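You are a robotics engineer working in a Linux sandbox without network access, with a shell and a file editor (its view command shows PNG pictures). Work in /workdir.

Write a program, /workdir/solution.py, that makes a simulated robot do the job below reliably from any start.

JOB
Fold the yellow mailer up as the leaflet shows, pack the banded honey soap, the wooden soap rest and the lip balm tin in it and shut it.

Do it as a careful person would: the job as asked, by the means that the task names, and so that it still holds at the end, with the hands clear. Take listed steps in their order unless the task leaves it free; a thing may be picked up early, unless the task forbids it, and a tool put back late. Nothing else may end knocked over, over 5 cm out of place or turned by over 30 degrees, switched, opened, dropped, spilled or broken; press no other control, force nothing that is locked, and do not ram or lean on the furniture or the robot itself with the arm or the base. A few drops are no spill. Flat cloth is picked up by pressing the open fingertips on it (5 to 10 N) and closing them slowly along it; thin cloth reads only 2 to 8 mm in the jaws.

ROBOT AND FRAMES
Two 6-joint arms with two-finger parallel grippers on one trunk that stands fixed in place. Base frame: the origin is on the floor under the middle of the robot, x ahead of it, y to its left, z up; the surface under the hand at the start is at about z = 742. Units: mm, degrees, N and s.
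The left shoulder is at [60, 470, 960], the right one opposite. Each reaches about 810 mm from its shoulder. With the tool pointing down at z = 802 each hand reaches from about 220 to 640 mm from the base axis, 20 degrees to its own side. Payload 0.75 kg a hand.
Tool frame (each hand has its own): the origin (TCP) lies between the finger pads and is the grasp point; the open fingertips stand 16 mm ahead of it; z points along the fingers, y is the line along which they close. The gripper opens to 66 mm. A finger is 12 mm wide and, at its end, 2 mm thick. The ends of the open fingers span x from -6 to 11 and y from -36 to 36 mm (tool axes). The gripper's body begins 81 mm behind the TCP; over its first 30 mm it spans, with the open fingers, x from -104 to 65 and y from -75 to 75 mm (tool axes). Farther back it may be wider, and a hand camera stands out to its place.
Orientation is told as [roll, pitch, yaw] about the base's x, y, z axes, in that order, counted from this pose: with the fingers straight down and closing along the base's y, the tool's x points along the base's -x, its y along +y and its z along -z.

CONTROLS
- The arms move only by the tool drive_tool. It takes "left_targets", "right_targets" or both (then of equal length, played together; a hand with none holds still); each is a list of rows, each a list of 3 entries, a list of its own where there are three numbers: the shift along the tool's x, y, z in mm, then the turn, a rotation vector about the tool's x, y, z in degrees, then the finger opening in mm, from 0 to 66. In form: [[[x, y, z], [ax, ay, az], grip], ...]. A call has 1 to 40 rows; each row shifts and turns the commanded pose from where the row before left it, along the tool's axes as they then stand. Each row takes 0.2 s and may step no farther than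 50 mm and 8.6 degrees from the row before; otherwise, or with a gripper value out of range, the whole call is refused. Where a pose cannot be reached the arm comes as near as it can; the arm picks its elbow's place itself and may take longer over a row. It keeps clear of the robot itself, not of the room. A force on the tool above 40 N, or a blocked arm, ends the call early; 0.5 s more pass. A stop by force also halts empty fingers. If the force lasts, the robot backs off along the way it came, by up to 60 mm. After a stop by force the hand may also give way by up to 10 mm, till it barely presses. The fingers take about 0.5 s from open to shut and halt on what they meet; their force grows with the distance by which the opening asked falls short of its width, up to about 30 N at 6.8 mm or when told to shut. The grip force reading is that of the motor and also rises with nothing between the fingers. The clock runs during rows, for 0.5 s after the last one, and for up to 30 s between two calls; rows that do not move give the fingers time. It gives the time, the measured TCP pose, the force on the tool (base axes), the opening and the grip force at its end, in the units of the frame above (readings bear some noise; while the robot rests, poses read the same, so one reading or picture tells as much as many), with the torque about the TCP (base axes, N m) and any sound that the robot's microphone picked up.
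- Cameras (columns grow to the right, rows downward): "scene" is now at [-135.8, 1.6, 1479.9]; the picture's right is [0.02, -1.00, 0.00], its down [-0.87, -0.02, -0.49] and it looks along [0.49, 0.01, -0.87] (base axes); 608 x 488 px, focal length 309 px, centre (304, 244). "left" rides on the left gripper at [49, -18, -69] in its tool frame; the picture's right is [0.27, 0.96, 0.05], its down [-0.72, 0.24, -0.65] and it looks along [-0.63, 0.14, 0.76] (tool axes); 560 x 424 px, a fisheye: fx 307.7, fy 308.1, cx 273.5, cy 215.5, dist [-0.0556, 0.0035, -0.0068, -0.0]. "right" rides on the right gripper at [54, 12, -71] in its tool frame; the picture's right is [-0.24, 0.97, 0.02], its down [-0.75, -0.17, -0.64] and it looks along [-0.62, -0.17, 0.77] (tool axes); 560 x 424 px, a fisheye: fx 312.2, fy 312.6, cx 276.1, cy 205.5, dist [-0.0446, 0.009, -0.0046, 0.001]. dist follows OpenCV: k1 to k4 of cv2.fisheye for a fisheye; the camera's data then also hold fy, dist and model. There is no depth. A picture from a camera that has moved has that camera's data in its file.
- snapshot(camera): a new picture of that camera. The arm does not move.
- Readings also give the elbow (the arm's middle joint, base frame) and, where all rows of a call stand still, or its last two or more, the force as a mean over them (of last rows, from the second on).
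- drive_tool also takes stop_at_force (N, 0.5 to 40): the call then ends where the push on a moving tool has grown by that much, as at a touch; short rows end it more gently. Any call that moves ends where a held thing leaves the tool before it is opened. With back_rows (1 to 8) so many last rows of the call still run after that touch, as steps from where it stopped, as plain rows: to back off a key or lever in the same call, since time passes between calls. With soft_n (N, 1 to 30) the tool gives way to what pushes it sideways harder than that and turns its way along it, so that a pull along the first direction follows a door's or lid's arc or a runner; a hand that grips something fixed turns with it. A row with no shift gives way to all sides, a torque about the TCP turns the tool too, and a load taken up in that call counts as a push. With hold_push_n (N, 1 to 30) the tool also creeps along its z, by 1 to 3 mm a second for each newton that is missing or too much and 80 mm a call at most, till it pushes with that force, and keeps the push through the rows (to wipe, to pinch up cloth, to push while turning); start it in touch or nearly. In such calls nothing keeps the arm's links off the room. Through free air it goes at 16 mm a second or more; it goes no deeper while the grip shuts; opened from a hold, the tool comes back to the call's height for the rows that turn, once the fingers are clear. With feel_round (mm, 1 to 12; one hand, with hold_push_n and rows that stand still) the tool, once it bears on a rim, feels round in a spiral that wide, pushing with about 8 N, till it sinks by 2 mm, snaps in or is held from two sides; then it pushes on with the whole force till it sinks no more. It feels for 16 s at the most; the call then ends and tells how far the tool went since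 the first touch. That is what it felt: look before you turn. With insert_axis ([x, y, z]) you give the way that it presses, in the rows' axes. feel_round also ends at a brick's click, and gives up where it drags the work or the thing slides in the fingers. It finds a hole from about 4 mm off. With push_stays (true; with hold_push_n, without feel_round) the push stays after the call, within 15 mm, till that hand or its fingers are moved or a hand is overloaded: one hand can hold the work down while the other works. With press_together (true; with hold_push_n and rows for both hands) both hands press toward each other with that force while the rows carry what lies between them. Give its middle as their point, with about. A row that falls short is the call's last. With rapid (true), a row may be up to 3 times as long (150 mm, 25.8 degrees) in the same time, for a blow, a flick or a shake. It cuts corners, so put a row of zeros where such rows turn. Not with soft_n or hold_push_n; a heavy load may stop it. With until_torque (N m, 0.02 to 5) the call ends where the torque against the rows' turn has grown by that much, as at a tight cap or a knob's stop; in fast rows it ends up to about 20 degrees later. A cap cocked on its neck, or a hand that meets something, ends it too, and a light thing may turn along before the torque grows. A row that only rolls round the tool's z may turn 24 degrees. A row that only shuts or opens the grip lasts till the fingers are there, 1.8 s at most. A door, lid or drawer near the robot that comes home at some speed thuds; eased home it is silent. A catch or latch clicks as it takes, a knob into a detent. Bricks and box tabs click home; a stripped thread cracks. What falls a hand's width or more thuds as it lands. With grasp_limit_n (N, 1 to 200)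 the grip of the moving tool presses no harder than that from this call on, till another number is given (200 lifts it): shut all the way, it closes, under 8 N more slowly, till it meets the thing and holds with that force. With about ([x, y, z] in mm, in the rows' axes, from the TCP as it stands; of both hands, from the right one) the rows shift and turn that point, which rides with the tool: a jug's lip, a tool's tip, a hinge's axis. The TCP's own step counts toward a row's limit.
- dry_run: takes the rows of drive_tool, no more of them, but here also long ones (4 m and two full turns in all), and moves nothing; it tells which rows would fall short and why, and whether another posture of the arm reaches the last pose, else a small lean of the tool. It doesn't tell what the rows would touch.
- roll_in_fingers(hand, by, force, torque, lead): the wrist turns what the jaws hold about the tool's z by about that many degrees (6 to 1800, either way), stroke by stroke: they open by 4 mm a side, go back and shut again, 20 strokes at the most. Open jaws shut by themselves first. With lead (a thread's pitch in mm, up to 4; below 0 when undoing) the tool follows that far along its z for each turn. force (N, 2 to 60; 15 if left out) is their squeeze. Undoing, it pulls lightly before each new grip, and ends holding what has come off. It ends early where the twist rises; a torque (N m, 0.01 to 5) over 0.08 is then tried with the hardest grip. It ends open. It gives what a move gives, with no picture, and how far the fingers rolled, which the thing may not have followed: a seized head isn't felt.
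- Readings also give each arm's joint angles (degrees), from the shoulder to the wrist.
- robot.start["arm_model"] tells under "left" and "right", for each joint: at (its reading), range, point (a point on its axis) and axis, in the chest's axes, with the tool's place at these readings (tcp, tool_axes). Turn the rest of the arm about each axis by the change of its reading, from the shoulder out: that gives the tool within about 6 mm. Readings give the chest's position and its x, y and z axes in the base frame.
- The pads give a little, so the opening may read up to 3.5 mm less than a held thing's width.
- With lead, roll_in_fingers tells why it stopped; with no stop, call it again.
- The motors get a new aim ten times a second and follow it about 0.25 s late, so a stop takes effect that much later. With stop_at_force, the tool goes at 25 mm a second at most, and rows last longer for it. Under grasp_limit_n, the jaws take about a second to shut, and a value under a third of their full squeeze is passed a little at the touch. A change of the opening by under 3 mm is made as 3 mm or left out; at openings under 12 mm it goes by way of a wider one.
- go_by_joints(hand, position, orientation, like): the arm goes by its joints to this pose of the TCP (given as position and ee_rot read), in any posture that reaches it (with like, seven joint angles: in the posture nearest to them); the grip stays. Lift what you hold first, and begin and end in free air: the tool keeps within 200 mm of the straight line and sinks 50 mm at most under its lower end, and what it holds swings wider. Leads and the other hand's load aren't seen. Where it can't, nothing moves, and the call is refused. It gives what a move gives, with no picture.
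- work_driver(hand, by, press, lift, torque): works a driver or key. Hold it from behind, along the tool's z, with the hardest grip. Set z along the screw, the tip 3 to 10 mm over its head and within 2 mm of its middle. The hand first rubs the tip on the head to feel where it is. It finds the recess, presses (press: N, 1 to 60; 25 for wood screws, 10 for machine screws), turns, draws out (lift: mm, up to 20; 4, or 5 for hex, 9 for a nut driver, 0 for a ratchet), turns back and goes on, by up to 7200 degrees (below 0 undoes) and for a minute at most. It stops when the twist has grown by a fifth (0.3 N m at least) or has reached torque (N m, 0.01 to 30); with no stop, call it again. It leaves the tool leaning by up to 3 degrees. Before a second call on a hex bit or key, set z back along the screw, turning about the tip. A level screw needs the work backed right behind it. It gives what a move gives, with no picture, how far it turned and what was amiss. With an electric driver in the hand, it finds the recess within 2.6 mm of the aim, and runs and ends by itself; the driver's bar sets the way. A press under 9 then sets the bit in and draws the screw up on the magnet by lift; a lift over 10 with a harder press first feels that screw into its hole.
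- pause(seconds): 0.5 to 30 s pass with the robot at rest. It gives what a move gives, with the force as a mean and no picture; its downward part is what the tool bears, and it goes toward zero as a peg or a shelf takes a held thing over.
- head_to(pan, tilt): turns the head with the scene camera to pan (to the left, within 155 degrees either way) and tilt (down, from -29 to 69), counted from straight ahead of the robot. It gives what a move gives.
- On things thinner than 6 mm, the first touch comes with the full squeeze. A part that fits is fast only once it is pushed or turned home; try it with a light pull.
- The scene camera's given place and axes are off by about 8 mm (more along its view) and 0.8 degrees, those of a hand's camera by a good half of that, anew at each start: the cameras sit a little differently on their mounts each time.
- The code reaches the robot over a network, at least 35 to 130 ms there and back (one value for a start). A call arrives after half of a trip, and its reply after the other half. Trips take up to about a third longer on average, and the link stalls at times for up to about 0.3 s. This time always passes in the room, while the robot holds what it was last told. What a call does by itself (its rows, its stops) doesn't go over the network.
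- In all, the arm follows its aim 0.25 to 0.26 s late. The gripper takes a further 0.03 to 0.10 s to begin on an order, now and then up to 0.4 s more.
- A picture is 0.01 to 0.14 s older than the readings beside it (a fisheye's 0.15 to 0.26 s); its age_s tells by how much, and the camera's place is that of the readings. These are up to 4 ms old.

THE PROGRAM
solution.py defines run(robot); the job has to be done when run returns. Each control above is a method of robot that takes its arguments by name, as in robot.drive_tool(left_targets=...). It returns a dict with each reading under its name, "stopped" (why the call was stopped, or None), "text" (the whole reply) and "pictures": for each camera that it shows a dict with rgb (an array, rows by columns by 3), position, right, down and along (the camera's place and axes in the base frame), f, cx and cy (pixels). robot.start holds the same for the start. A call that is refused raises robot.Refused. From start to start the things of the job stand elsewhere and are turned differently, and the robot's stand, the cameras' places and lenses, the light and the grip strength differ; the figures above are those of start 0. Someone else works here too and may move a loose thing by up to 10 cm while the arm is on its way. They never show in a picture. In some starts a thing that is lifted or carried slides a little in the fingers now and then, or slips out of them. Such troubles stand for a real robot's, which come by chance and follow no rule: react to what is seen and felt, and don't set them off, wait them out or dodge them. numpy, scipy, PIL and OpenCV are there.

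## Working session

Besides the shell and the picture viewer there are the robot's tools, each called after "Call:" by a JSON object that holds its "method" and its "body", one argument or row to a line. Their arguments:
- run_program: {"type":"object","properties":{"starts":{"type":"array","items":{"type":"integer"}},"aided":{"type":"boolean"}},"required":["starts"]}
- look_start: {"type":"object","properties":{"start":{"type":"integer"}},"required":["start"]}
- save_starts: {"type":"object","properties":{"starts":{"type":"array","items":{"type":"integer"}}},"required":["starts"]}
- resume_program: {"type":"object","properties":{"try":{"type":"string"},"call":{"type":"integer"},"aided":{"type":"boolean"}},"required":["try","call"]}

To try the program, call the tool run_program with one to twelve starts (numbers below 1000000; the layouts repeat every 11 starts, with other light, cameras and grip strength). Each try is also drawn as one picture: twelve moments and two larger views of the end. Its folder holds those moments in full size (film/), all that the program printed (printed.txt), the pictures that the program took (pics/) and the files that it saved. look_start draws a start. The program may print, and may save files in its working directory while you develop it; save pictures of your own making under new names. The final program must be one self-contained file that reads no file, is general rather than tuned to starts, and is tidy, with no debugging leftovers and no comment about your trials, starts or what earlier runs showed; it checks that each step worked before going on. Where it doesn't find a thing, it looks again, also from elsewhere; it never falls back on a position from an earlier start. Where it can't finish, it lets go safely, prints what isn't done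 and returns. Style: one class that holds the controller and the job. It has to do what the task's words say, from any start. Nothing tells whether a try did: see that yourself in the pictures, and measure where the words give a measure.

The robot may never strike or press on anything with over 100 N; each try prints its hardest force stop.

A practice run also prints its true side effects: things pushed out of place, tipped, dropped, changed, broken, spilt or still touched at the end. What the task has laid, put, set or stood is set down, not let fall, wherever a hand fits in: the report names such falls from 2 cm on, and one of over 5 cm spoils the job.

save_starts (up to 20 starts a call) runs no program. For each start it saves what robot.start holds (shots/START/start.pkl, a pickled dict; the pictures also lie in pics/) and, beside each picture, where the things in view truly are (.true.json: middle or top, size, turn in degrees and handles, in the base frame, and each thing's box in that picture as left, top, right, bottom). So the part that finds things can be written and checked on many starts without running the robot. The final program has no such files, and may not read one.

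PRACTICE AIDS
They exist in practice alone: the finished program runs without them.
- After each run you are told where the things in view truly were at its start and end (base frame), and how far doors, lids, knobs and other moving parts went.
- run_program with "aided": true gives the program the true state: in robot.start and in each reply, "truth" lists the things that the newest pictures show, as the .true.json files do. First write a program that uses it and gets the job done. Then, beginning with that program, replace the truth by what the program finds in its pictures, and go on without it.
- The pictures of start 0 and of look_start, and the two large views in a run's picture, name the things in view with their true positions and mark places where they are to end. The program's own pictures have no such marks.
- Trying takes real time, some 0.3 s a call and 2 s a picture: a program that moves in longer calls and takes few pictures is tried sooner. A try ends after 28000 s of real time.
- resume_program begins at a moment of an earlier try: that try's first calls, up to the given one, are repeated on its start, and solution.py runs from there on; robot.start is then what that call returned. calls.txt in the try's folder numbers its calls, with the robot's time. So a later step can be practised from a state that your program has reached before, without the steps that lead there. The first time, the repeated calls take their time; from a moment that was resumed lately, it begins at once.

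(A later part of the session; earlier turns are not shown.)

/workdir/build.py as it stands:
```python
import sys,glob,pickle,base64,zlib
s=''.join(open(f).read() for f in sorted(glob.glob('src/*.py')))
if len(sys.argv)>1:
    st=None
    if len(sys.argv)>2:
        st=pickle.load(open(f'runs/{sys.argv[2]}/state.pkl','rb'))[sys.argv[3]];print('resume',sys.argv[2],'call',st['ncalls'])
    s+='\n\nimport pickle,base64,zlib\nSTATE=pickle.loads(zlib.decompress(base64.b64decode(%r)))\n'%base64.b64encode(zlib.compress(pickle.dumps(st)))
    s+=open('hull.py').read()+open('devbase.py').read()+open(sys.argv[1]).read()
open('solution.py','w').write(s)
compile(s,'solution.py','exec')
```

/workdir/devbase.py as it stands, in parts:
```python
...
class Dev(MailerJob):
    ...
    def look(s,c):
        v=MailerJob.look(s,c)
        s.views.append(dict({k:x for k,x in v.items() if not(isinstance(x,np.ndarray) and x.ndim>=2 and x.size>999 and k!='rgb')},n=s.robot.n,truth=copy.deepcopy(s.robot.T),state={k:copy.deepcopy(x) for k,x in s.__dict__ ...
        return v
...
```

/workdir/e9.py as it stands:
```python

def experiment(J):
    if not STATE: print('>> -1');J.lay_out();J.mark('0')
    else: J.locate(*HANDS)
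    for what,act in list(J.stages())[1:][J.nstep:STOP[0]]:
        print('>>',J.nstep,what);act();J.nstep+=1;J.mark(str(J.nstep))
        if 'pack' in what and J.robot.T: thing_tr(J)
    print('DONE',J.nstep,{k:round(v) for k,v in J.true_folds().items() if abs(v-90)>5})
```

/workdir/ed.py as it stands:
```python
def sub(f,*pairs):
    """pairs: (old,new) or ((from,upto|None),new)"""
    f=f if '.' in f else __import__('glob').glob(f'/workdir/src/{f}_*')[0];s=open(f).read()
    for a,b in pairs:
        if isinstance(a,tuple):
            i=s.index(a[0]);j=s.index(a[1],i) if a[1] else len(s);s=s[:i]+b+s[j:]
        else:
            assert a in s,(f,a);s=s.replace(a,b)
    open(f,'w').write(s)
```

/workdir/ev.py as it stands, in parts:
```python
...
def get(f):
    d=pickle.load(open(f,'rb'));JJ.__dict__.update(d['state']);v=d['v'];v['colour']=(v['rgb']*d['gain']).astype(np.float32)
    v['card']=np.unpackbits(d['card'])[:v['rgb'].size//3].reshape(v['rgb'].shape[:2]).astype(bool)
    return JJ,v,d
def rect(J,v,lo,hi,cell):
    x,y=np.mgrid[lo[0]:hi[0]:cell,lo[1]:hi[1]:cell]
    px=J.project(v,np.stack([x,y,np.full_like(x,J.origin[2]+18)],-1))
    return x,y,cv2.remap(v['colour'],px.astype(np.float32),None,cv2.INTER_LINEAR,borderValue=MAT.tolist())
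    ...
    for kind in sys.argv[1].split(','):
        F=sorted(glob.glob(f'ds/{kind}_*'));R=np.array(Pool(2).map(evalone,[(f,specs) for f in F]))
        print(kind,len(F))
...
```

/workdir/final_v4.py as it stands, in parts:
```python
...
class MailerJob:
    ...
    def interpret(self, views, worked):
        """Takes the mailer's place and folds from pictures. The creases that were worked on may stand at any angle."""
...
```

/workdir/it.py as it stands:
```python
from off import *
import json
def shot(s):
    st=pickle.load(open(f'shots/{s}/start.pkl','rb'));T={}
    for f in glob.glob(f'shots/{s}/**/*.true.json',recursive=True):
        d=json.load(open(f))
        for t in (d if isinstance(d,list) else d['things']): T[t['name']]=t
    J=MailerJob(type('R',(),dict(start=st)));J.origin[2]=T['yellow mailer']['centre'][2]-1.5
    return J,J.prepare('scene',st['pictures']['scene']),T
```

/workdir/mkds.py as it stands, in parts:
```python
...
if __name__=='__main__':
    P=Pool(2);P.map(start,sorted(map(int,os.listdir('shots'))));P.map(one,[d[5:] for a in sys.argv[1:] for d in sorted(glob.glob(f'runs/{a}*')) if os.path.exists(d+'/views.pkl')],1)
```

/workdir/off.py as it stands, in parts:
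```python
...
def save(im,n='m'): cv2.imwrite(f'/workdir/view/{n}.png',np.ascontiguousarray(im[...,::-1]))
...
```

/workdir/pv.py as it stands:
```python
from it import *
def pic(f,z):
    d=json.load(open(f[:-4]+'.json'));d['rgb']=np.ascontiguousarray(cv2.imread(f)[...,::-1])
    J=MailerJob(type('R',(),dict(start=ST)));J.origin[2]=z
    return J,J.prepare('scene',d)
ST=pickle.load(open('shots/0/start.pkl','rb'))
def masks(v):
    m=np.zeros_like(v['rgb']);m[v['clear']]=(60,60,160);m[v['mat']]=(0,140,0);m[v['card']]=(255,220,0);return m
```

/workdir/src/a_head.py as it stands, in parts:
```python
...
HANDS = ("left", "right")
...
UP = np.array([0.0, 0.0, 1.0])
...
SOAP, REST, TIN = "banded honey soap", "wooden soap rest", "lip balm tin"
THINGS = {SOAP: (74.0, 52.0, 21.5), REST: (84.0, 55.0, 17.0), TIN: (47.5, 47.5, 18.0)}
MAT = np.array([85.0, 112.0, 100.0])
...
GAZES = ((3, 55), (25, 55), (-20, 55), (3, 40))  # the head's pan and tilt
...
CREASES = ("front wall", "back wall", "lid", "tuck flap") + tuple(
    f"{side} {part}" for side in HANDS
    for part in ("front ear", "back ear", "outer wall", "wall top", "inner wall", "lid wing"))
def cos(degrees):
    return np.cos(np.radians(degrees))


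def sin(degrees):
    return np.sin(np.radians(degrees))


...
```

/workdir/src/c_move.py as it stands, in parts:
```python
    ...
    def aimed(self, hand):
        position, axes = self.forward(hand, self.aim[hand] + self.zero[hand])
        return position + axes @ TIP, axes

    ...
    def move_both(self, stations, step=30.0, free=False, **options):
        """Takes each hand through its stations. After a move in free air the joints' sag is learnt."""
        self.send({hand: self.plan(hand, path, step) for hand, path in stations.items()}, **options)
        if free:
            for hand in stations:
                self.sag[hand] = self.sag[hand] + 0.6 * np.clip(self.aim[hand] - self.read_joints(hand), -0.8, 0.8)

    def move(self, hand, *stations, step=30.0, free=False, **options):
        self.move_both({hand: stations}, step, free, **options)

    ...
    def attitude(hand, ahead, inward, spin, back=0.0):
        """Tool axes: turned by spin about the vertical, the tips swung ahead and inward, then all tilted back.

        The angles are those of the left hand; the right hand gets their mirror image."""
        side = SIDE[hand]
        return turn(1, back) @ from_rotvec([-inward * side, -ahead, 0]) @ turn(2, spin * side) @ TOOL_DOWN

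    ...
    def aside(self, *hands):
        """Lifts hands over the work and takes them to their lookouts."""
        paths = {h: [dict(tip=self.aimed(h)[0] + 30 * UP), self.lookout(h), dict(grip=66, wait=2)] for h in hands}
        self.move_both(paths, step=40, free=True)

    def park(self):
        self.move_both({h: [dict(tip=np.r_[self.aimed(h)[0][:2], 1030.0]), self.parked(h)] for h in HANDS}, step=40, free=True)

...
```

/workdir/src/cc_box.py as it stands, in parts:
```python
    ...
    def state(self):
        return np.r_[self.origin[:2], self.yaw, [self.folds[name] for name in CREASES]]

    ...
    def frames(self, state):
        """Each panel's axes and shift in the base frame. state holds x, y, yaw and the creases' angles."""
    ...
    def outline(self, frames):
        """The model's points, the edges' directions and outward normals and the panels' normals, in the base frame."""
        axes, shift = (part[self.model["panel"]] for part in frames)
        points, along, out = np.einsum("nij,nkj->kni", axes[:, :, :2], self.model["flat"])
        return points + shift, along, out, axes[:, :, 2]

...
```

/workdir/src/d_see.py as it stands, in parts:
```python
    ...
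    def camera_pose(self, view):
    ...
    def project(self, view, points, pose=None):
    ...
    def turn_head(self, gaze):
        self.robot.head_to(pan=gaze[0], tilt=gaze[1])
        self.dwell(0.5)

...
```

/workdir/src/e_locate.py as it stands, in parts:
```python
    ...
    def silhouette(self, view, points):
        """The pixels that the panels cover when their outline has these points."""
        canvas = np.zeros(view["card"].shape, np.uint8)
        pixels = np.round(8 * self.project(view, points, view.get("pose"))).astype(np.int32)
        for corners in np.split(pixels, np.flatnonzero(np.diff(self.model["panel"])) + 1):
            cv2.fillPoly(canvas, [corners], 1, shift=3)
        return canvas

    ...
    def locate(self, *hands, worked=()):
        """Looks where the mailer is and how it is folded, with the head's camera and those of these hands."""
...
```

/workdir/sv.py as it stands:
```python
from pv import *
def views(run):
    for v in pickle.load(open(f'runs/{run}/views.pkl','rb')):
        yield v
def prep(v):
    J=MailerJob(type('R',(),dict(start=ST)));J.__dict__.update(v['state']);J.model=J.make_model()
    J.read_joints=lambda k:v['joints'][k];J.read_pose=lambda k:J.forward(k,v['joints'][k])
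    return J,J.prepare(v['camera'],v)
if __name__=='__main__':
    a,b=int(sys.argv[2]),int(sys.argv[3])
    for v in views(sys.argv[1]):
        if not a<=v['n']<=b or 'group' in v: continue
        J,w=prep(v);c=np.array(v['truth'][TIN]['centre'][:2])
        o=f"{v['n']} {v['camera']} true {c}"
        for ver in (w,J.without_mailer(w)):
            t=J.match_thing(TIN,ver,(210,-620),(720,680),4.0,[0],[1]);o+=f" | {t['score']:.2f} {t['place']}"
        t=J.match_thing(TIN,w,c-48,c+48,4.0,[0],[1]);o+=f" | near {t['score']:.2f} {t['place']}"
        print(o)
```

View /workdir/view/m.png

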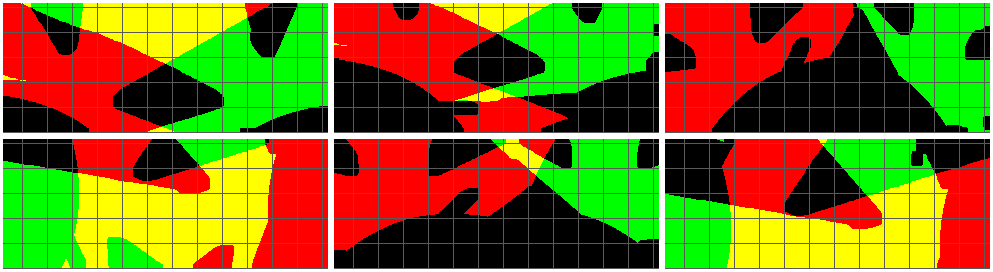

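```bash
cd /workdir && cp -r src src_v4 && cat > src/ee_things.py <<'E'
    # ------------------------------------------------------------------ finding the things

    @staticmethod
    def looks(name, cell, yaw, scale):
        """How the soap or the rest stands out from the mat from above, in red, blue and brightness, and the area that counts."""
        length, width, _ = np.array(THINGS[name]) * scale
        x, y = np.mgrid[-64:64.1:cell, -64:64.1:cell]
        along, across = np.abs(x * cos(yaw) + y * sin(yaw)), np.abs(y * cos(yaw) - x * sin(yaw))
        outside = np.maximum(along - length / 2, across - width / 2)
        white, honey, wood = np.array([(0.25, 0.1, 0.3), (0.35, -0.5, 0.17), (0.5, 0.0, -0.35)])
        tint = np.where((along < 0.26 * length)[..., None], white, honey) if name == SOAP else wood
        picture = np.clip(0.5 - outside / (cell + 2), 0, 1)[..., None] * tint
        area = outside < 7 + 3 * cell
        picture = (picture - picture[area].mean(0)) * area[..., None]
        return picture / np.linalg.norm(picture), area.astype(float)

    def block_scores(self, name, view, top, cell, yaws, scales):
        """How like the soap or the rest each place of a top view is, for each turn and size."""
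        red, green, blue = cv2.split(np.log(8 + cv2.GaussianBlur(top, (0, 0), 0.6 + 1.4 / cell)))
        layers = [np.clip(red - green, -0.4, 0.5), np.maximum(blue - green, -0.9), np.maximum(green, 3.8) / 2]
        grey = np.log(8 + np.median(view["colour"][np.abs(view["colour"][..., 1] - 38) < 25], 0))
        own = {SOAP: (blue - green < -0.25) | (green > 5),
               REST: (red - green > grey[0] - grey[1] + 0.1) & (blue - green > -0.5)}[name].astype(np.float32)
        for yaw, scale in product(yaws, scales):
            picture, area = self.looks(name, cell, yaw, scale)
            spread = cv2.filter2D(sum(layer ** 2 for layer in layers), -1, area) - sum(
                cv2.filter2D(layer, -1, area) ** 2 for layer in layers) / area.sum()
            scores = sum(cv2.filter2D(layer, -1, picture[..., k]) for k, layer in enumerate(layers))
            scores /= np.sqrt(spread + 0.002 * area.sum())
            yield yaw, scale, scores * np.minimum(cv2.filter2D(own, -1, area) / (0.25 * area.sum()), 1)

    @staticmethod
    def tin_scores(top, cell, scales):
        """How much of a white label's round edge on green shows about each place of a top view, for each size."""
        red, green, blue = cv2.split(np.log(8 + cv2.GaussianBlur(top, (0, 0), 2 / cell)))
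        slope = np.array(np.gradient(0.8 * green - red, cell))
        slope /= np.hypot(np.hypot(*slope), 0.006)
        ways = [np.array([cos(angle), sin(angle)], np.float32) for angle in range(0, 360, 12)]
        edges = [np.maximum(np.tensordot(way, slope, 1), 0) ** 8 for way in ways]
        white = cv2.blur((blue - green > -0.2).astype(np.float32), (int(14 / cell) * 2 + 1,) * 2)
        for scale in scales:
            shifts = np.round(-0.44 * THINGS[TIN][0] * scale / cell * np.array(ways)).astype(int)
            yield 0, scale, white * np.mean([np.roll(edge, shift, (0, 1)) for edge, shift in zip(edges, shifts)], 0)

    def match_thing(self, name, view, low, high, cell, yaws, scales):
        """The best match for a thing between two corners on the table. Places where it was sought in vain count for less."""
        x, y = np.mgrid[low[0]:high[0]:cell, low[1]:high[1]:cell]
        pixels = self.project(view, np.stack([x, y, np.full_like(x, self.origin[2] + THINGS[name][2])], -1))
        top = cv2.remap(view["colour"], pixels.astype(np.float32), None, cv2.INTER_LINEAR, borderValue=MAT.tolist())
        maps = self.tin_scores(top, cell, scales) if name == TIN else self.block_scores(name, view, top, cell, yaws, scales)
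        best = dict(score=-1.0)
        for yaw, scale, scores in maps:
            for place in self.in_vain:
                scores[np.hypot(x - place[0], y - place[1]) < 25] *= 0.7
            spot = np.unravel_index(scores.argmax(), scores.shape)
            if scores[spot] > best["score"]:
                best = dict(name=name, score=scores[spot], place=np.array([x[spot], y[spot]]), yaw=yaw,
                            size=np.array(THINGS[name]) * scale, view=view)
        return best

    def without_mailer(self, view):
        """The picture with the mailer painted over like the mat, so that a thing beside it stands out."""
        shape = self.silhouette(view, self.outline(self.frames(self.state()))[0])
        margin = np.ones((9, 9) if view["camera"] == "scene" else (31, 31))
        card = cv2.dilate(view["card"].astype(np.uint8), np.ones((3, 3)))
        mailer = cv2.erode(shape, margin) | (cv2.dilate(shape, margin) & card)
        return dict(view, colour=np.where(mailer[..., None], MAT, view["colour"]).astype(np.float32))

    def spot(self, name, view, low=(210, -620), high=(720, 680)):
        if name == TIN:
            return self.match_thing(name, view, low, high, 2.0, [0], [0.9, 1, 1.1])
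        return max((self.match_thing(name, version, low, high, 4.0, range(0, 180, 15), [1])
                    for version in (view, self.without_mailer(view))), key=itemgetter("score"))

    def find(self, name):
        """Seeks a thing on the table, if need be with the hands' cameras and the head each turned several ways."""
        self.park()
        thing = self.spot(name, self.look("scene"))
        if thing["score"] < 0.6:
            sightings = [thing]
            for spin in (-45, 20, -110):
                self.move_both({hand: [dict(axes=self.attitude(hand, 0, 0, spin), wait=2)] for hand in HANDS}, free=True)
                sightings += [self.spot(name, self.look(hand)) for hand in HANDS]
            self.aside(*HANDS)
            for gaze in GAZES[1:] + (self.gaze,):
                self.turn_head(gaze)
                sightings.append(self.spot(name, self.look("scene")))
            thing = max(sightings, key=itemgetter("score"))
        return thing if thing["score"] > (0.3 if name == TIN else 0.45) else None

    def pinpoint(self, hand, thing):
        """The thing's exact place and turn, from the camera of the hand above it. Only a clear match counts as a sign that it has moved."""
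        name = thing["name"]
        seen = self.spot(name, self.look(hand), thing["place"] - 150, thing["place"] + 150)
        if seen["score"] > 0.5:
            thing = seen
        yaws = thing["yaw"] + np.arange(-10, 10.1, 2.5)
        return self.match_thing(name, seen["view"], thing["place"] - 76, thing["place"] + 76, 1.0, yaws, np.linspace(0.92, 1.1, 5))
E
python3 - <<'E'
from ed import sub
sub('a',("        self.packed = {}\n","        self.packed = {}\n        self.in_vain = []\n"))
sub('i',("""            if thing["score"] < 0.4:
""","""            if thing["score"] < 0.4:
                self.in_vain.append(before["place"])
"""),("""        self.move(hand, dict(tip=self.aimed(hand)[0] + 10 * UP), step=5)
""","""        self.move(hand, dict(tip=self.aimed(hand)[0] + 10 * UP), step=5)
        self.in_vain.clear()
"""))
E
cat > ev3.py <<'E'
from ev import *
def new(J,v,lo,hi):
    x,y,im=rect(J,v,lo,hi,2.)
    return x,y,np.max([s for _,_,s in J.tin_scores(im,2.,[.9,1,1.1])],0)
import ev;ev.new=new
def fine(f):
    J,v,d=get(f);t=J.spot(TIN,v,d['lo'],d['hi']);t=J.match_thing(TIN,v,t['place']-76,t['place']+76,1.,[0],np.linspace(.92,1.1,5))
    return [t['score'],*(t['place']-d['c']),t['size'][0]]
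for kind in 'start,scene,park,far,close'.split(','):
    F=sorted(glob.glob(f'ds/{kind}_*'));a=np.array(Pool(2).map(evalone,[(f,['new']) for f in F]))[:,0];m=a[:,0]-a[:,1]
    print(kind,'true',(np.percentile(a[:,0],[0,5,25,50])*100).astype(int),'false',(np.percentile(a[:,1],[50,95,100])*100).astype(int),'wrong',(m<0).sum(),'close',(m<.1).sum(),[F[i].split('_',1)[1][:-4].replace('start','') for i in m.argsort()[:4]],F[a[:,1].argmax()])
a=np.array(Pool(2).map(fine,F));print(np.percentile(a*[100,1,1,1],[0,5,50,95,100],axis=0).T)
E
export OMP_NUM_THREADS=1 OPENBLAS_NUM_THREADS=1; time python3 ev3.py
```

```text
start true [32 65 84 88] false [32 40 48] wrong 1 close 1 ['127', '1084', '1024', '10'] ds/start_1037.pkl
scene true [31 40 66 87] false [32 41 47] wrong 0 close 12 ['081_127_431', '088_149_111', '081_127_207', '081_127_129'] ds/scene_069_start2_195.pkl
park true [ 0  0  0 37] false [29 34 35] wrong 15 close 15 ['088_139_381', '088_139_71', '088_139_52', '088_149_261'] ds/park_088_start149_421.pkl
far true [ 0  0  0 41] false [27 39 47] wrong 50 close 59 ['064_5_98', '067_6_96', '088_139_252', '081_127_102'] ds/far_064_start5_98.pkl
close true [56 90 92 94] false [26 36 40] wrong 0 close 0 ['085_137_110', '069_8_59', '071_43_433', '081_1055_452'] ds/close_069_start8_59.pkl
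[[58.6 92.8 96.8 97.9 98.1]
 [-4.4 -3.3 -0.9  3.1  4.6]
 [-2.8 -2.1  0.2  1.7  2.6]
 [43.7 43.7 45.8 50.1 50.1]]
real	0m24.539s
user	0m39.270s
sys	0m7.526s
```

```bash
cd /workdir && cat > t3.py <<'E'
from pv import *
old={};exec(open('final_v4.py').read(),old)
for n in (504,567):
    J,v=pic(f'runs/087_start149/pics/{n}_right.png',744);O=old['MailerJob'](type('R',(),dict(start=ST)));O.origin=J.origin
    c=np.array([330,-310]);r=[]
    for K in (J,O):
        t=K.spot(TIN,v,c-150,c+150);c0=r[0]['place'] if r and t['score']<.5 else t['place']
        u=K.match_thing(TIN,v,c0-76,c0+76,1.,[0],np.linspace(.92,1.1,5));r.append(u);print(n,'new' if K is J else 'old',round(t['score'],2),t['place'],round(u['score'],2),u['place'])
E
python3 t3.py
cat > lv.py <<'E'
from sv import *
def groups(run):
    G={}
    for v in views(run):
        if v.get('step')==16 and list(v['worked'])==['lid']: G.setdefault(v['group'],[]).append(v)
    return G
def setup(g):
    J=prep(g[0])[0];W=[prep(v)[1] for v in g];J.loose=g[0]['loose'];return J,W
if __name__=='__main__':
    ims=[]
    for n,g in groups(sys.argv[1]).items():
        J,W=setup(g);a=J.interpret(W,['lid']);print(n,a,J.folds['lid'],g[0]['truth']['lid']['now']);row=[]
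        for w in W:
            _,px,_,shows,free=J.edges(w,J.frames(J.state()));k=4 if w['camera']=='scene' else 1.5
            im=cv2.resize(w['rgb'],None,fx=k,fy=k,interpolation=cv2.INTER_CUBIC)
            for p,s,f in zip(px,shows,free):
                if s: cv2.circle(im,tuple(((p+.5)*k).astype(int)),2,(255,0,0) if f else (0,0,255),-1)
            c=(px.mean(0)*k).astype(int);im=np.pad(im,((300,300),(300,300),(0,0)))[c[1]+100:c[1]+500,c[0]+50:c[0]+550]
            row.append(im if k==4 else im[::-1,::-1])
        ims.append(np.hstack(row))
    save(np.vstack(ims))
E
python3 lv.py 088_start139
```

```text
504 new 0.88 [ 300. -288.] 0.94 [ 299. -287.]
504 old 0.43 [ 300. -284.] 0.61 [ 299. -287.]
567 new 0.9 [ 336. -336.] 0.94 [ 335. -337.]
567 old 0.53 [ 332. -336.] 0.66 [ 335. -336.]
523 0.7139959432048681 82.7308346297978 91.2
536 0.7563025210084033 87.75615000877657 91.5
```

View /workdir/view/m.png

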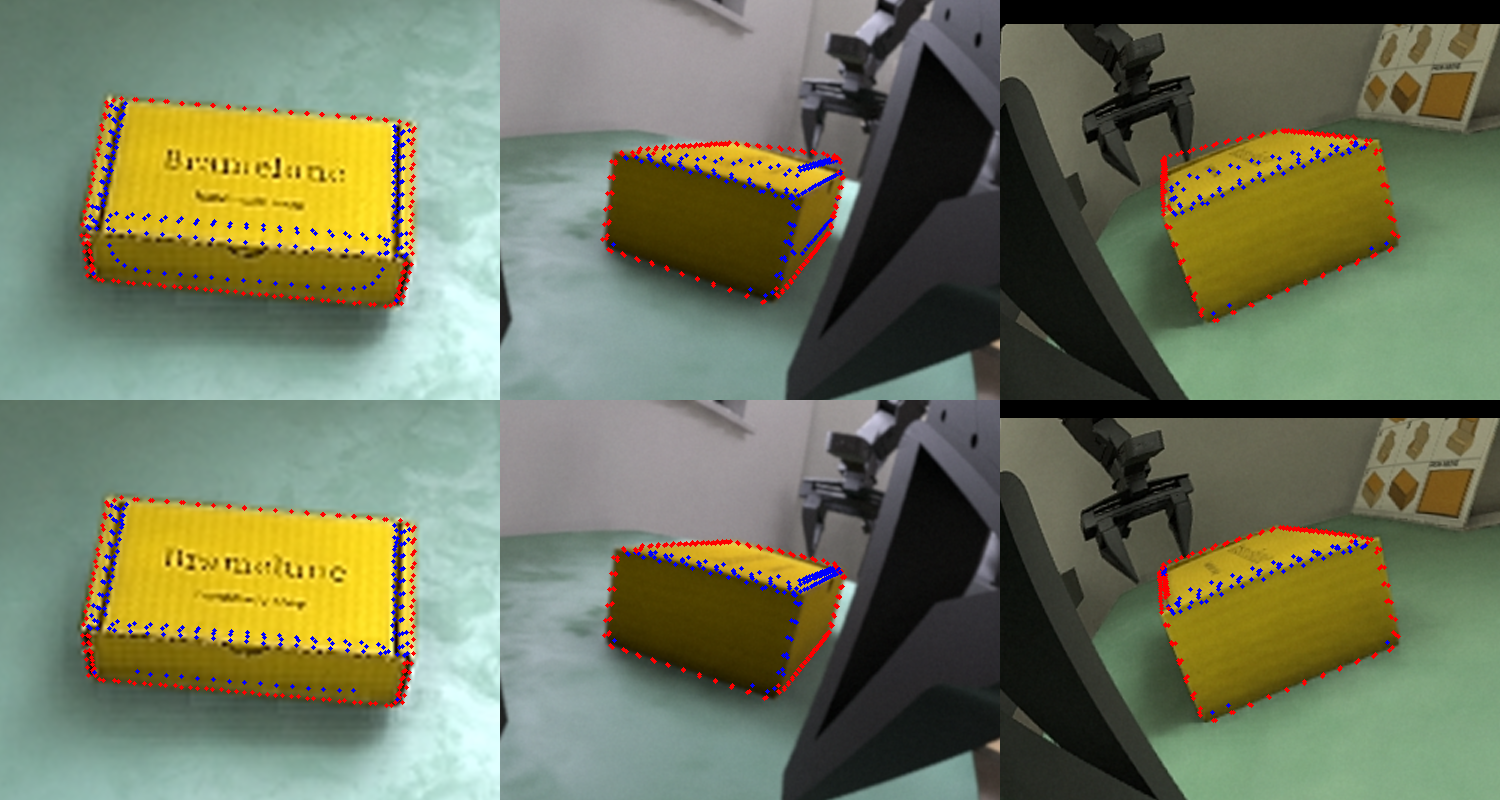

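```bash
cd /workdir && cat > lv2.py <<'E'
from lv import *
from multiprocessing import Pool
def wedge(J,W):
    st=J.state();k=3+CREASES.index('lid');out=[]
    for w in W:
        sil=[]
        for a in (90,82):
            st[k]=a;sil.append(J.silhouette(w,J.outline(J.frames(st))[0]))
        m=(sil[1]>cv2.dilate(sil[0],np.ones((5,5))));out.append((int(m.sum()),round(float(w['card'][m].mean()),2) if m.any() else 0))
    return out
def one(run):
    o=[]
    for n,g in groups(run).items():
        if len(g)<3: continue
        J,W=setup(g);a=J.interpret(W,['lid']);l=J.folds['lid']
        J,W=setup(g);b=J.interpret(W,());m=J.folds['lid']
        J,W=setup(g);J.loose=set();c=J.interpret(W,())
        o.append(f"{run} {n} z{J.camera_pose(W[1])[0][2]-J.origin[2]:.0f} true {g[0]['truth']['lid']['now']:.0f} old {a:.2f} {l:.0f} plain {b:.2f} {m:.0f} fixed {c:.2f} {wedge(J,W)[1:]}")
    return o
if __name__=='__main__':
    import os
    for o in Pool(2).map(one,[d[5:] for a in sys.argv[1:] for d in sorted(glob.glob(f'runs/{a}*')) if os.path.exists(d+'/views.pkl')],1):
        for l in o: print(l)
E
export OMP_NUM_THREADS=1 OPENBLAS_NUM_THREADS=1; python3 lv2.py 05 06 07 08
```

```text
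063_start0 443 z224 true 91 old 0.79 96 plain 0.79 101 fixed 0.79 [(77, 0.0), (77, 0.0)]
064_start1 466 z219 true 91 old 0.90 103 plain 0.89 128 fixed 0.89 [(37, 0.0), (53, 0.0)]
064_start2 481 z233 true 92 old 0.95 96 plain 0.95 100 fixed 0.95 [(70, 0.0), (45, 0.0)]
064_start3 458 z224 true 91 old 0.87 94 plain 0.87 97 fixed 0.87 [(73, 0.0), (78, 0.0)]
064_start4 449 z218 true 92 old 0.89 96 plain 0.89 101 fixed 0.89 [(53, 0.0), (57, 0.0)]
064_start5 486 z226 true 47 old 0.83 48 plain 0.83 48 fixed 0.76 [(63, 1.0), (72, 1.0)]
065_start5 488 z224 true 91 old 0.95 95 plain 0.95 99 fixed 0.95 [(73, 0.0), (65, 0.0)]
067_start6 474 z101 true 91 old 0.86 89 plain 0.86 89 fixed 0.86 [(166, 0.0), (202, 0.0)]
067_start7 437 z98 true 91 old 0.87 89 plain 0.87 89 fixed 0.91 [(195, 0.0), (244, 0.0)]
067_start9 462 z94 true 53 old 0.60 54 plain 0.60 54 fixed 0.57 [(197, 0.75), (187, 0.72)]
067_start9 492 z97 true 91 old 0.79 89 plain 0.79 89 fixed 0.82 [(198, 0.0), (185, 0.0)]
069_start2 523 z106 true 92 old 0.90 89 plain 0.90 89 fixed 0.90 [(232, 0.0), (213, 0.0)]
069_start8 523 z107 true 91 old 0.82 87 plain 0.82 87 fixed 0.75 [(159, 0.0), (191, 0.0)]
071_start40 494 z105 true 91 old 0.88 87 plain 0.86 87 fixed 0.82 [(186, 0.01), (255, 0.0)]
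071_start42 511 z103 true 91 old 0.87 89 plain 0.87 89 fixed 0.87 [(175, 0.0), (195, 0.0)]
071_start43 552 z97 true 91 old 0.90 89 plain 0.90 89 fixed 0.90 [(182, 0.0), (191, 0.0)]
071_start44 484 z92 true 91 old 0.81 90 plain 0.81 90 fixed 0.81 [(193, 0.0), (296, 0.0)]
071_start45 526 z98 true 92 old 0.85 89 plain 0.85 89 fixed 0.86 [(113, 0.0), (156, 0.0)]
081_start1004 525 z100 true 91 old 0.79 88 plain 0.79 88 fixed 0.76 [(182, 0.0), (278, 0.0)]
081_start1055 574 z105 true 91 old 0.83 88 plain 0.83 88 fixed 0.81 [(177, 0.0), (182, 0.0)]
081_start120 571 z98 true 91 old 0.83 85 plain 0.83 85 fixed 0.87 [(180, 0.0), (215, 0.0)]
081_start120 584 z95 true 92 old 0.82 85 plain 0.82 85 fixed 0.86 [(188, 0.0), (217, 0.0)]
081_start120 597 z95 true 92 old 0.82 87 plain 0.82 86 fixed 0.86 [(184, 0.0), (209, 0.0)]
081_start127 525 z103 true 91 old 0.71 87 plain 0.71 87 fixed 0.69 [(177, 0.0), (146, 0.0)]
086_start130 527 z98 true 91 old 0.90 89 plain 0.90 89 fixed 0.90 [(188, 0.0), (194, 0.0)]
086_start137 541 z100 true 91 old 0.74 88 plain 0.74 88 fixed 0.70 [(204, 0.0), (305, 0.0)]
088_start139 523 z102 true 91 old 0.71 83 plain 0.74 87 fixed 0.78 [(180, 0.0), (214, 0.0)]
088_start139 536 z99 true 92 old 0.76 88 plain 0.76 88 fixed 0.77 [(195, 0.0), (209, 0.0)]
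```

```bash
cd /workdir && cat >> src/j_lid.py <<'E'

    def gapes(self, hand):
        """Whether a hand's camera sees card above the outline that the mailer has when it is shut."""
        view, lid = self.look(hand), np.arange(3 + len(CREASES)) == 3 + CREASES.index("lid")
        shut, ajar = (self.silhouette(view, self.outline(self.frames(np.where(lid, angle, self.state())))[0]) for angle in (90, 82))
        wedge = ajar > cv2.dilate(shut, np.ones((5, 5)))
        return np.count_nonzero(wedge & view["card"]) > 0.25 * np.count_nonzero(wedge)
E
python3 - <<'E'
from ed import sub
sub('a',("TRIES = 4 ","TRIES = 6 "))
sub('k',("""            self.aside(*HANDS)
            if self.folds["lid"] > 86 and self.agreed > 0.6:
                return True
            self.locate(*HANDS, worked=["tuck flap", "lid", "tuck flap"])
            return False
""","""            shut = self.folds["lid"] > 78 and self.agreed > 0.5 and not any(map(self.gapes, HANDS))
            self.aside(*HANDS)
            if not shut:
                self.locate(*HANDS, worked=["tuck flap", "lid", "tuck flap"])
            return shut
"""))
E
cat > lv3.py <<'E'
from lv import *
for run in '064_start5 067_start9 081_start120 081_start127 088_start139 086_start137 069_start8'.split():
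    for n,g in groups(run).items():
        J,W=setup(g);a=J.interpret(W,['lid']);J.look=lambda h:{k:x for k,x in W[1+HANDS.index(h)].items() if k!='pose'}
        print(run,g[0]['truth']['lid']['now'],round(J.folds['lid']),[J.gapes(h) for h in HANDS])
E
python3 lv3.py; grep -n TRIES src/*; python3 build.py e9.py
```

```text
064_start5 47.4 48 [np.True_, np.True_]
067_start9 52.8 54 [np.True_, np.True_]
067_start9 91.2 89 [np.False_, np.False_]
081_start120 91.4 85 [np.False_, np.False_]
081_start120 91.5 85 [np.False_, np.False_]
081_start120 91.5 87 [np.False_, np.False_]
081_start127 91.1 87 [np.False_, np.False_]
088_start139 91.2 83 [np.False_, np.False_]
088_start139 91.5 88 [np.False_, np.False_]
086_start137 91.3 88 [np.False_, np.False_]
069_start8 91.3 87 [np.False_, np.False_]
src/a_head.py:37:TRIES = 6  # of each step
src/k_job.py:8:        for _ in range(TRIES):
src/k_job.py:21:        for _ in range(TRIES):
```

Call:
{"method": "run_program", "body": {
  "starts": [149,127,139],
  "aided": true
}}

```text
start 149: the program ran to its end; ended at 1390 s after 688 calls; force stops 0; side effects: none; picture: runs/090_start149/film.png
truly, at the start (base frame, mm): yellow mailer middle [333.0, 129.0, 747.0], turned -94.0 degrees; banded honey soap middle [392.0, 418.0, 756.0], turned 119.0 degrees; yellow mailer inside top [337.0, 128.0, 748.0], turned -94.0 degrees; wooden soap rest middle [506.0, -208.0, 754.0], turned 25.0 degrees; lip balm tin middle [343.0, -194.0, 754.0], turned -85.0 degrees; yellow mailer right wall top middle [322.0, -33.0, 747.0], turned to 0.0 degrees (shut 90.0, open 0.0); yellow mailer right inner wall middle [320.0, -65.0, 747.0], turned to 0.0 degrees (shut 90.0, open 0.0); yellow mailer right outer wall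 middle [325.0, -1.0, 747.0], turned to -0.0 degrees (shut 90.0, open 0.0); yellow mailer right front ear middle [241.0, 13.0, 747.0], turned to -0.0 degrees (shut 90.0, open 0.0); yellow mailer left outer wall middle [342.0, 258.0, 747.0], turned to -0.0 degrees (shut 90.0, open 0.0); yellow mailer left wall top middle [344.0, 290.0, 747.0], turned to 0.0 degrees (shut 90.0, open 0.0); yellow mailer left back ear middle [425.0, 244.0, 747.0], turned to 0.0 degrees (shut 90.0, open 0.0); yellow mailer right back ear middle [409.0, 2.0, 747.0], turned to 0.0 degrees (shut 90.0, open 0.0); yellow mailer left inner wall middle [346.0, 322.0, 747.0], turned to 0.0 degrees (shut 90.0, open 0.0); yellow mailer left front ear middle [257.0, 255.0, 747.0], turned to -0.0 degrees (shut 90.0, open 0.0); yellow mailer back wall middle [418.0, 123.0, 747.0], turned to -0.0 degrees (shut 90.0, open 0.0)
truly, at the end (base frame, mm): yellow mailer right wall top middle [359.0, -107.0, 805.0], turned to 87.1 degrees (shut 90.0, open 0.0); yellow mailer left wall top middle [381.0, 86.0, 804.0], turned to 93.6 degrees (shut 90.0, open 0.0); yellow mailer right outer wall middle [359.0, -110.0, 776.0], turned to 89.5 degrees (shut 90.0, open 0.0); yellow mailer left outer wall middle [381.0, 89.0, 776.0], turned to 89.5 degrees (shut 90.0, open 0.0); yellow mailer right inner wall middle [360.0, -103.0, 776.0], turned to 92.2 degrees (shut 90.0, open 0.0); yellow mailer left inner wall middle [380.0, 82.0, 776.0], turned to 85.7 degrees (shut 90.0, open 0.0); yellow mailer lid middle [370.0, -10.0, 802.0], turned to 91.1 degrees (shut 90.0, open 0.0); yellow mailer front wall middle [314.0, -4.0, 775.0], turned to 89.1 degrees (shut 90.0, open 0.0); yellow mailer back wall middle [425.0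, -16.0, 776.0], turned to 91.3 degrees (shut 90.0, open 0.0); soda crystals tub middle [632.0, -362.0, 801.0], turned 115.0 degrees; kitchen roll middle [406.0, 653.0, 860.0], turned -84.0 degrees
truly, parts that move: yellow mailer right wall top turns from 90 (shut) to 0 (open) degrees: 0 at the start, 0 to 98.1 on the way, 87.1 at the end; yellow mailer right inner wall turns from 90 (shut) to 0 (open) degrees: 0 at the start, 0 to 108.8 on the way, 92.2 at the end; yellow mailer right outer wall turns from 90 (shut) to 0 (open) degrees: -0 at the start, -0.7 to 90.5 on the way, 89.5 at the end; yellow mailer right front ear turns from 90 (shut) to 0 (open) degrees: -0 at the start, -72.8 to 172 on the way, 89.5 at the end; yellow mailer left outer wall turns from 90 (shut) to 0 (open) degrees: -0 at the start, -2 to 90.5 on the way, 89.5 at the end; yellow mailer left wall top turns from 90 (shut) to 0 (open) degrees: 0 at the start, 0 to 98.1 on the way, 93.6 at the end; yellow mailer left back ear turns from 90 (shut) to 0 (open) degrees: 0 at the start, -0.1 to 172 on the way, 89.5 at the end; yellow mailer right back ear turns from 90 (shut) to 0 (open) degrees: 0 at the start, 0 to 172 on the way, 89.5 at the end

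start 127: the program ran to its end; ended at 1345 s after 635 calls; force stops 0; side effects: none; picture: runs/090_start127/film.png
truly, at the start (base frame, mm): yellow mailer middle [333.0, 129.0, 747.0], turned -94.0 degrees; banded honey soap middle [392.0, 418.0, 756.0], turned 119.0 degrees; yellow mailer inside top [337.0, 128.0, 748.0], turned -94.0 degrees; wooden soap rest middle [506.0, -208.0, 754.0], turned 25.0 degrees; lip balm tin middle [343.0, -194.0, 754.0], turned -85.0 degrees; yellow mailer left outer wall middle [342.0, 258.0, 747.0], turned to -0.0 degrees (shut 90.0, open 0.0); yellow mailer left wall top middle [344.0, 290.0, 747.0], turned to 0.0 degrees (shut 90.0, open 0.0); yellow mailer left back ear middle [425.0, 244.0, 747.0], turned to 0.0 degrees (shut 90.0, open 0.0); yellow mailer right inner wall middle [320.0, -64.0, 747.0], turned to 0.0 degrees (shut 90.0, open 0.0); yellow mailer left inner wall middle [346.0, 322.0, 747.0], turned to 0.0 degrees (shut 90.0, open 0.0); yellow mailer left front ear middle [257.0, 255.0, 747.0], turned to -0.0 degrees (shut 90.0, open 0.0); yellow mailer right wall top middle [322.0, -33.0, 747.0], turned to 0.0 degrees (shut 90.0, open 0.0); yellow mailer back wall middle [418.0, 123.0, 747.0], turned to -0.0 degrees (shut 90.0, open 0.0); yellow mailer right outer wall middle [325.0, 0.0, 747.0], turned to -0.0 degrees (shut 90.0, open 0.0); yellow mailer front wall middle [248.0, 134.0, 747.0], turned to 0.0 degrees (shut 90.0, open 0.0); yellow mailer left lid wing middle [510.0, 227.0, 747.0], turned to 0.0 degrees (shut 90.0, open 0.0)
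truly, at the end (base frame, mm): yellow mailer right wall top middle [364.0, -99.0, 805.0], turned to 91.1 degrees (shut 90.0, open 0.0); yellow mailer left wall top middle [378.0, 94.0, 804.0], turned to 93.0 degrees (shut 90.0, open 0.0); yellow mailer right outer wall middle [364.0, -103.0, 776.0], turned to 89.5 degrees (shut 90.0, open 0.0); yellow mailer right inner wall middle [365.0, -96.0, 776.0], turned to 88.2 degrees (shut 90.0, open 0.0); yellow mailer left outer wall middle [378.0, 97.0, 776.0], turned to 89.5 degrees (shut 90.0, open 0.0); yellow mailer left inner wall middle [377.0, 90.0, 776.0], turned to 86.3 degrees (shut 90.0, open 0.0); yellow mailer lid middle [371.0, -3.0, 802.0], turned to 91.1 degrees (shut 90.0, open 0.0); yellow mailer front wall middle [314.0, 1.0, 775.0], turned to 89.1 degrees (shut 90.0, open 0.0); soda crystals tub middle [633.0, -362.0, 801.0], turned 115.0 degrees; kitchen roll middle [406.0, 653.0, 860.0], turned -84.0 degrees
truly, parts that move: yellow mailer left outer wall turns from 90 (shut) to 0 (open) degrees: -0 at the start, -2.3 to 90.6 on the way, 89.5 at the end; yellow mailer left wall top turns from 90 (shut) to 0 (open) degrees: 0 at the start, 0 to 99 on the way, 93 at the end; yellow mailer left back ear turns from 90 (shut) to 0 (open) degrees: 0 at the start, -0.1 to 172 on the way, 89.5 at the end; yellow mailer right inner wall turns from 90 (shut) to 0 (open) degrees: 0 at the start, 0 to 109.2 on the way, 88.2 at the end; yellow mailer left inner wall turns from 90 (shut) to 0 (open) degrees: 0 at the start, 0 to 101.2 on the way, 86.3 at the end; yellow mailer left front ear turns from 90 (shut) to 0 (open) degrees: -0 at the start, -76.2 to 172 on the way, 89.5 at the end; yellow mailer right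 wall top turns from 90 (shut) to 0 (open) degrees: 0 at the start, 0 to 99.3 on the way, 91.1 at the end; yellow mailer back wall turns from 90 (shut) to 0 (open) degrees: -0 at the start, -0 to 137.3 on the way, 91.3 at the end

start 139: the program ran to its end; ended at 1247 s after 564 calls; force stops 0; side effects: none; picture: runs/090_start139/film.png
truly, at the start (base frame, mm): yellow mailer middle [315.0, -46.0, 746.0], turned -92.0 degrees; banded honey soap middle [414.0, 356.0, 756.0], turned 8.0 degrees; yellow mailer inside top [320.0, -46.0, 747.0], turned -92.0 degrees; wooden soap rest middle [434.0, -347.0, 753.0], turned 163.0 degrees; lip balm tin middle [307.0, -301.0, 753.0], turned -76.0 degrees; yellow mailer right back ear middle [395.0, -175.0, 746.0], turned to 0.0 degrees (shut 90.0, open 0.0); yellow mailer right lid wing middle [480.0, -167.0, 746.0], turned to 0.0 degrees (shut 90.0, open 0.0); yellow mailer right inner wall middle [308.0, -246.0, 746.0], turned to 0.0 degrees (shut 90.0, open 0.0); yellow mailer right wall top middle [310.0, -214.0, 746.0], turned to 0.0 degrees (shut 90.0, open 0.0); yellow mailer left outer wall middle [320.0, 89.0, 746.0], turned to -0.0 degrees (shut 90.0, open 0.0); yellow mailer left back ear middle [403.0, 77.0, 746.0], turned to 0.0 degrees (shut 90.0, open 0.0); yellow mailer right outer wall middle [311.0, -181.0, 746.0], turned to 0.0 degrees (shut 90.0, open 0.0); yellow mailer back wall middle [401.0, -49.0, 746.0], turned to -0.0 degrees (shut 90.0, open 0.0); yellow mailer left wall top middle [321.0, 122.0, 746.0], turned to 0.0 degrees (shut 90.0, open 0.0); yellow mailer left front ear middle [236.0, 83.0, 746.0], turned to -0.0 degrees (shut 90.0, open 0.0); yellow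 mailer left inner wall middle [322.0, 155.0, 746.0], turned to 0.0 degrees (shut 90.0, open 0.0)
truly, at the end (base frame, mm): yellow mailer right wall top middle [380.0, -104.0, 805.0], turned to 92.7 degrees (shut 90.0, open 0.0); yellow mailer left wall top middle [372.0, 100.0, 805.0], turned to 91.4 degrees (shut 90.0, open 0.0); yellow mailer right outer wall middle [380.0, -107.0, 776.0], turned to 89.5 degrees (shut 90.0, open 0.0); yellow mailer left outer wall middle [372.0, 103.0, 776.0], turned to 89.5 degrees (shut 90.0, open 0.0); yellow mailer right inner wall middle [380.0, -100.0, 776.0], turned to 86.6 degrees (shut 90.0, open 0.0); yellow mailer left inner wall middle [372.0, 96.0, 776.0], turned to 87.9 degrees (shut 90.0, open 0.0); yellow mailer lid middle [376.0, -2.0, 803.0], turned to 91.3 degrees (shut 90.0, open 0.0); yellow mailer front wall middle [320.0, -4.0, 775.0], turned to 89.2 degrees (shut 90.0, open 0.0)
truly, parts that move: yellow mailer right back ear turns from 90 (shut) to 0 (open) degrees: 0 at the start, 0 to 172 on the way, 89.5 at the end; yellow mailer right lid wing turns from 90 (shut) to 0 (open) degrees: 0 at the start, 0 to 167.8 on the way, 98.3 at the end; yellow mailer right inner wall turns from 90 (shut) to 0 (open) degrees: 0 at the start, -0.1 to 109.3 on the way, 86.6 at the end; yellow mailer right wall top turns from 90 (shut) to 0 (open) degrees: 0 at the start, 0 to 99 on the way, 92.7 at the end; yellow mailer left outer wall turns from 90 (shut) to 0 (open) degrees: -0 at the start, -1.1 to 90.5 on the way, 89.5 at the end; yellow mailer left back ear turns from 90 (shut) to 0 (open) degrees: 0 at the start, 0 to 172 on the way, 89.5 at the end; yellow mailer right outer wall turns from 90 (shut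) to 0 (open) degrees: 0 at the start, -0.6 to 90.5 on the way, 89.5 at the end; yellow mailer back wall turns from 90 (shut) to 0 (open) degrees: -0 at the start, -0 to 135.9 on the way, 91.2 at the end
```

```bash
cd /workdir && ./q 3 160 12; grep -h " pin " runs/090*/printed.txt; grep -h "soap \[" runs/090*/printed.txt | awk 'NR%3==0'
```

```text
## 090_start127
-1: SURVEY [329.1 127.8 742.7] -4 [201.4 113. 58.4] [-3.9 -1.2 -4.3]
-1: SURVEY [387.9 4.2 744.4] 0 [201.4 112.8 58.3] [-5.1 -1.8 -2.6]
1: RETRY folding the front wall
16: 632 loc a0.66 366,-4,-5 lid85 VERR lid85/91
16: DONE 17 {'left lid wing': 98, 'right lid wing': 98}
## 090_start139
-1: SURVEY [319. -48.3 744.2] -3 [211.7 110.8 59.9] [3. -2.3 -1.8]
-1: RETRY drawing the blank into place
-1: SURVEY [384.6 -5.4 744.9] 2 [211.8 110.7 59.8] [3.6 -2.4 -1.1]
1: RETRY folding the front wall
16: 561 loc a0.76 379,-5,2 lid84 VERR lid84/91
16: DONE 17 {'right lid wing': 98, 'left lid wing': 99}
## 090_start149
-1: SURVEY [328.4 128.4 743.4] -4 [201.6 112.7 58.4] [-4.6 0.6 -3.6]
-1: 109 HINDERED: the fingers missed the lip balm tin
-1: RETRY setting the lip balm tin aside
-1: RETRY drawing the blank into place
-1: SURVEY [387.5 0.6 743.6] 0 [201.9 113. 58.5] [-4.5 -1.4 -3.4]
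16: DONE 17 {'left lid wing': 98, 'right lid wing': 98}
103 pin  tin 0.80>0.94 [ 337. -195.] y0 w44 err[-2.1  0.2] y85 w46.0
146 pin rest 0.85>0.84 [ 498. -212.] y25 w53 err[-4.1 -2.8] y-0 w53.0
454 pin soap 0.80>0.87 [388. 417.] y120 w53 err[1.1 0.8] y1 w53.0
457 pin soap 0.87>0.87 [388. 417.] y120 w53 err[1.1 0.8] y1 w53.0
486 pin rest 0.81>0.83 [ 547. -254.] y0 w53 err[ 0.1 -3.2] y-1 w53.0
489 pin rest 0.83>0.83 [ 547. -254.] y0 w53 err[ 0.1 -3.2] y-1 w53.0
539 pin  tin 0.84>0.94 [ 298. -296.] y0 w44 err[-1.9  1.8] y85 w46.0
389 pin soap 0.76>0.86 [422. 354.] y8 w53 err[4.4 0.4] y-0 w52.0
392 pin soap 0.86>0.86 [423. 354.] y8 w53 err[5.4 0.4] y-0 w52.0
443 pin rest 0.90>0.89 [ 435. -351.] y162 w58 err[-2.6 -1.6] y-0 w58.0
470 pin  tin 0.74>0.97 [ 307. -304.] y0 w48 err[-3.6 -0.6] y76 w49.0
103 pin  tin 0.85>0.95 [ 337. -194.] y0 w44 err[-1.4  0.6] y85 w46.0
172 pin  tin 0.86>0.96 [ 344. -254.] y0 w44 err[-2.4 -0.4] y87 w46.0
238 pin rest 0.81>0.81 [ 498. -212.] y25 w53 err[-3.4 -3.4] y-0 w53.0
515 pin soap 0.80>0.90 [388. 417.] y120 w53 err[0.5 0.4] y1 w53.0
518 pin soap 0.90>0.89 [388. 418.] y120 w53 err[0.5 1.4] y1 w53.0
545 pin rest 0.74>0.86 [ 543. -255.] y0 w53 err[-0.5 -3.6] y0 w53.0
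596 pin  tin 0.87>0.95 [ 341. -308.] y0 w44 err[-2.5  0.4] y87 w46.0
   soap [ 6. 40. 12.] 1.0 0   rest [  3. -39.  10.] 179.0 0    tin [  4. -44.  28.] -55.0 0
   soap [ 3. 42. 13.] 0.0 0   rest [  4. -41.  10.] -180.0 0    tin [  6. -43.  27.] -46.0 0
   soap [ 5. 39. 12.] -1.0 0   rest [  5. -41.  10.] 179.0 0    tin [  6. -46.  28.] -57.0 0
```

```bash
cd /workdir && python3 build.py && cp solution.py final_v5.py && python3 - <<'E'
import ast,re
s=open('solution.py').read();t=ast.parse(s)
names=[n.name for n in ast.walk(t) if isinstance(n,ast.FunctionDef)]+[a.asname or a.name for n in ast.walk(t) if isinstance(n,(ast.Import,ast.ImportFrom)) for a in n.names]
print('unused',[n for n in names if len(re.findall(r'\b'+n+r'\b',s))<2],'longest',max(map(len,s.split('\n'))),'lines',s.count('\n'))
print(re.findall(r'.*(?:truth|open\(|pickle|print\().*',s))
print([n.name for n in t.body if isinstance(n,ast.ClassDef)])
E
```

```text
unused ['__init__'] longest 140 lines 1686
['            print(f"Not right yet after {what}.")', '        print(f"While {what}: {trouble}.")', '            print(f"Stopped: {trouble}. Not done: {\', \'.join(what for what, _ in stages)}.")']
['Unfinished', 'Hindered', 'MailerJob']
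```

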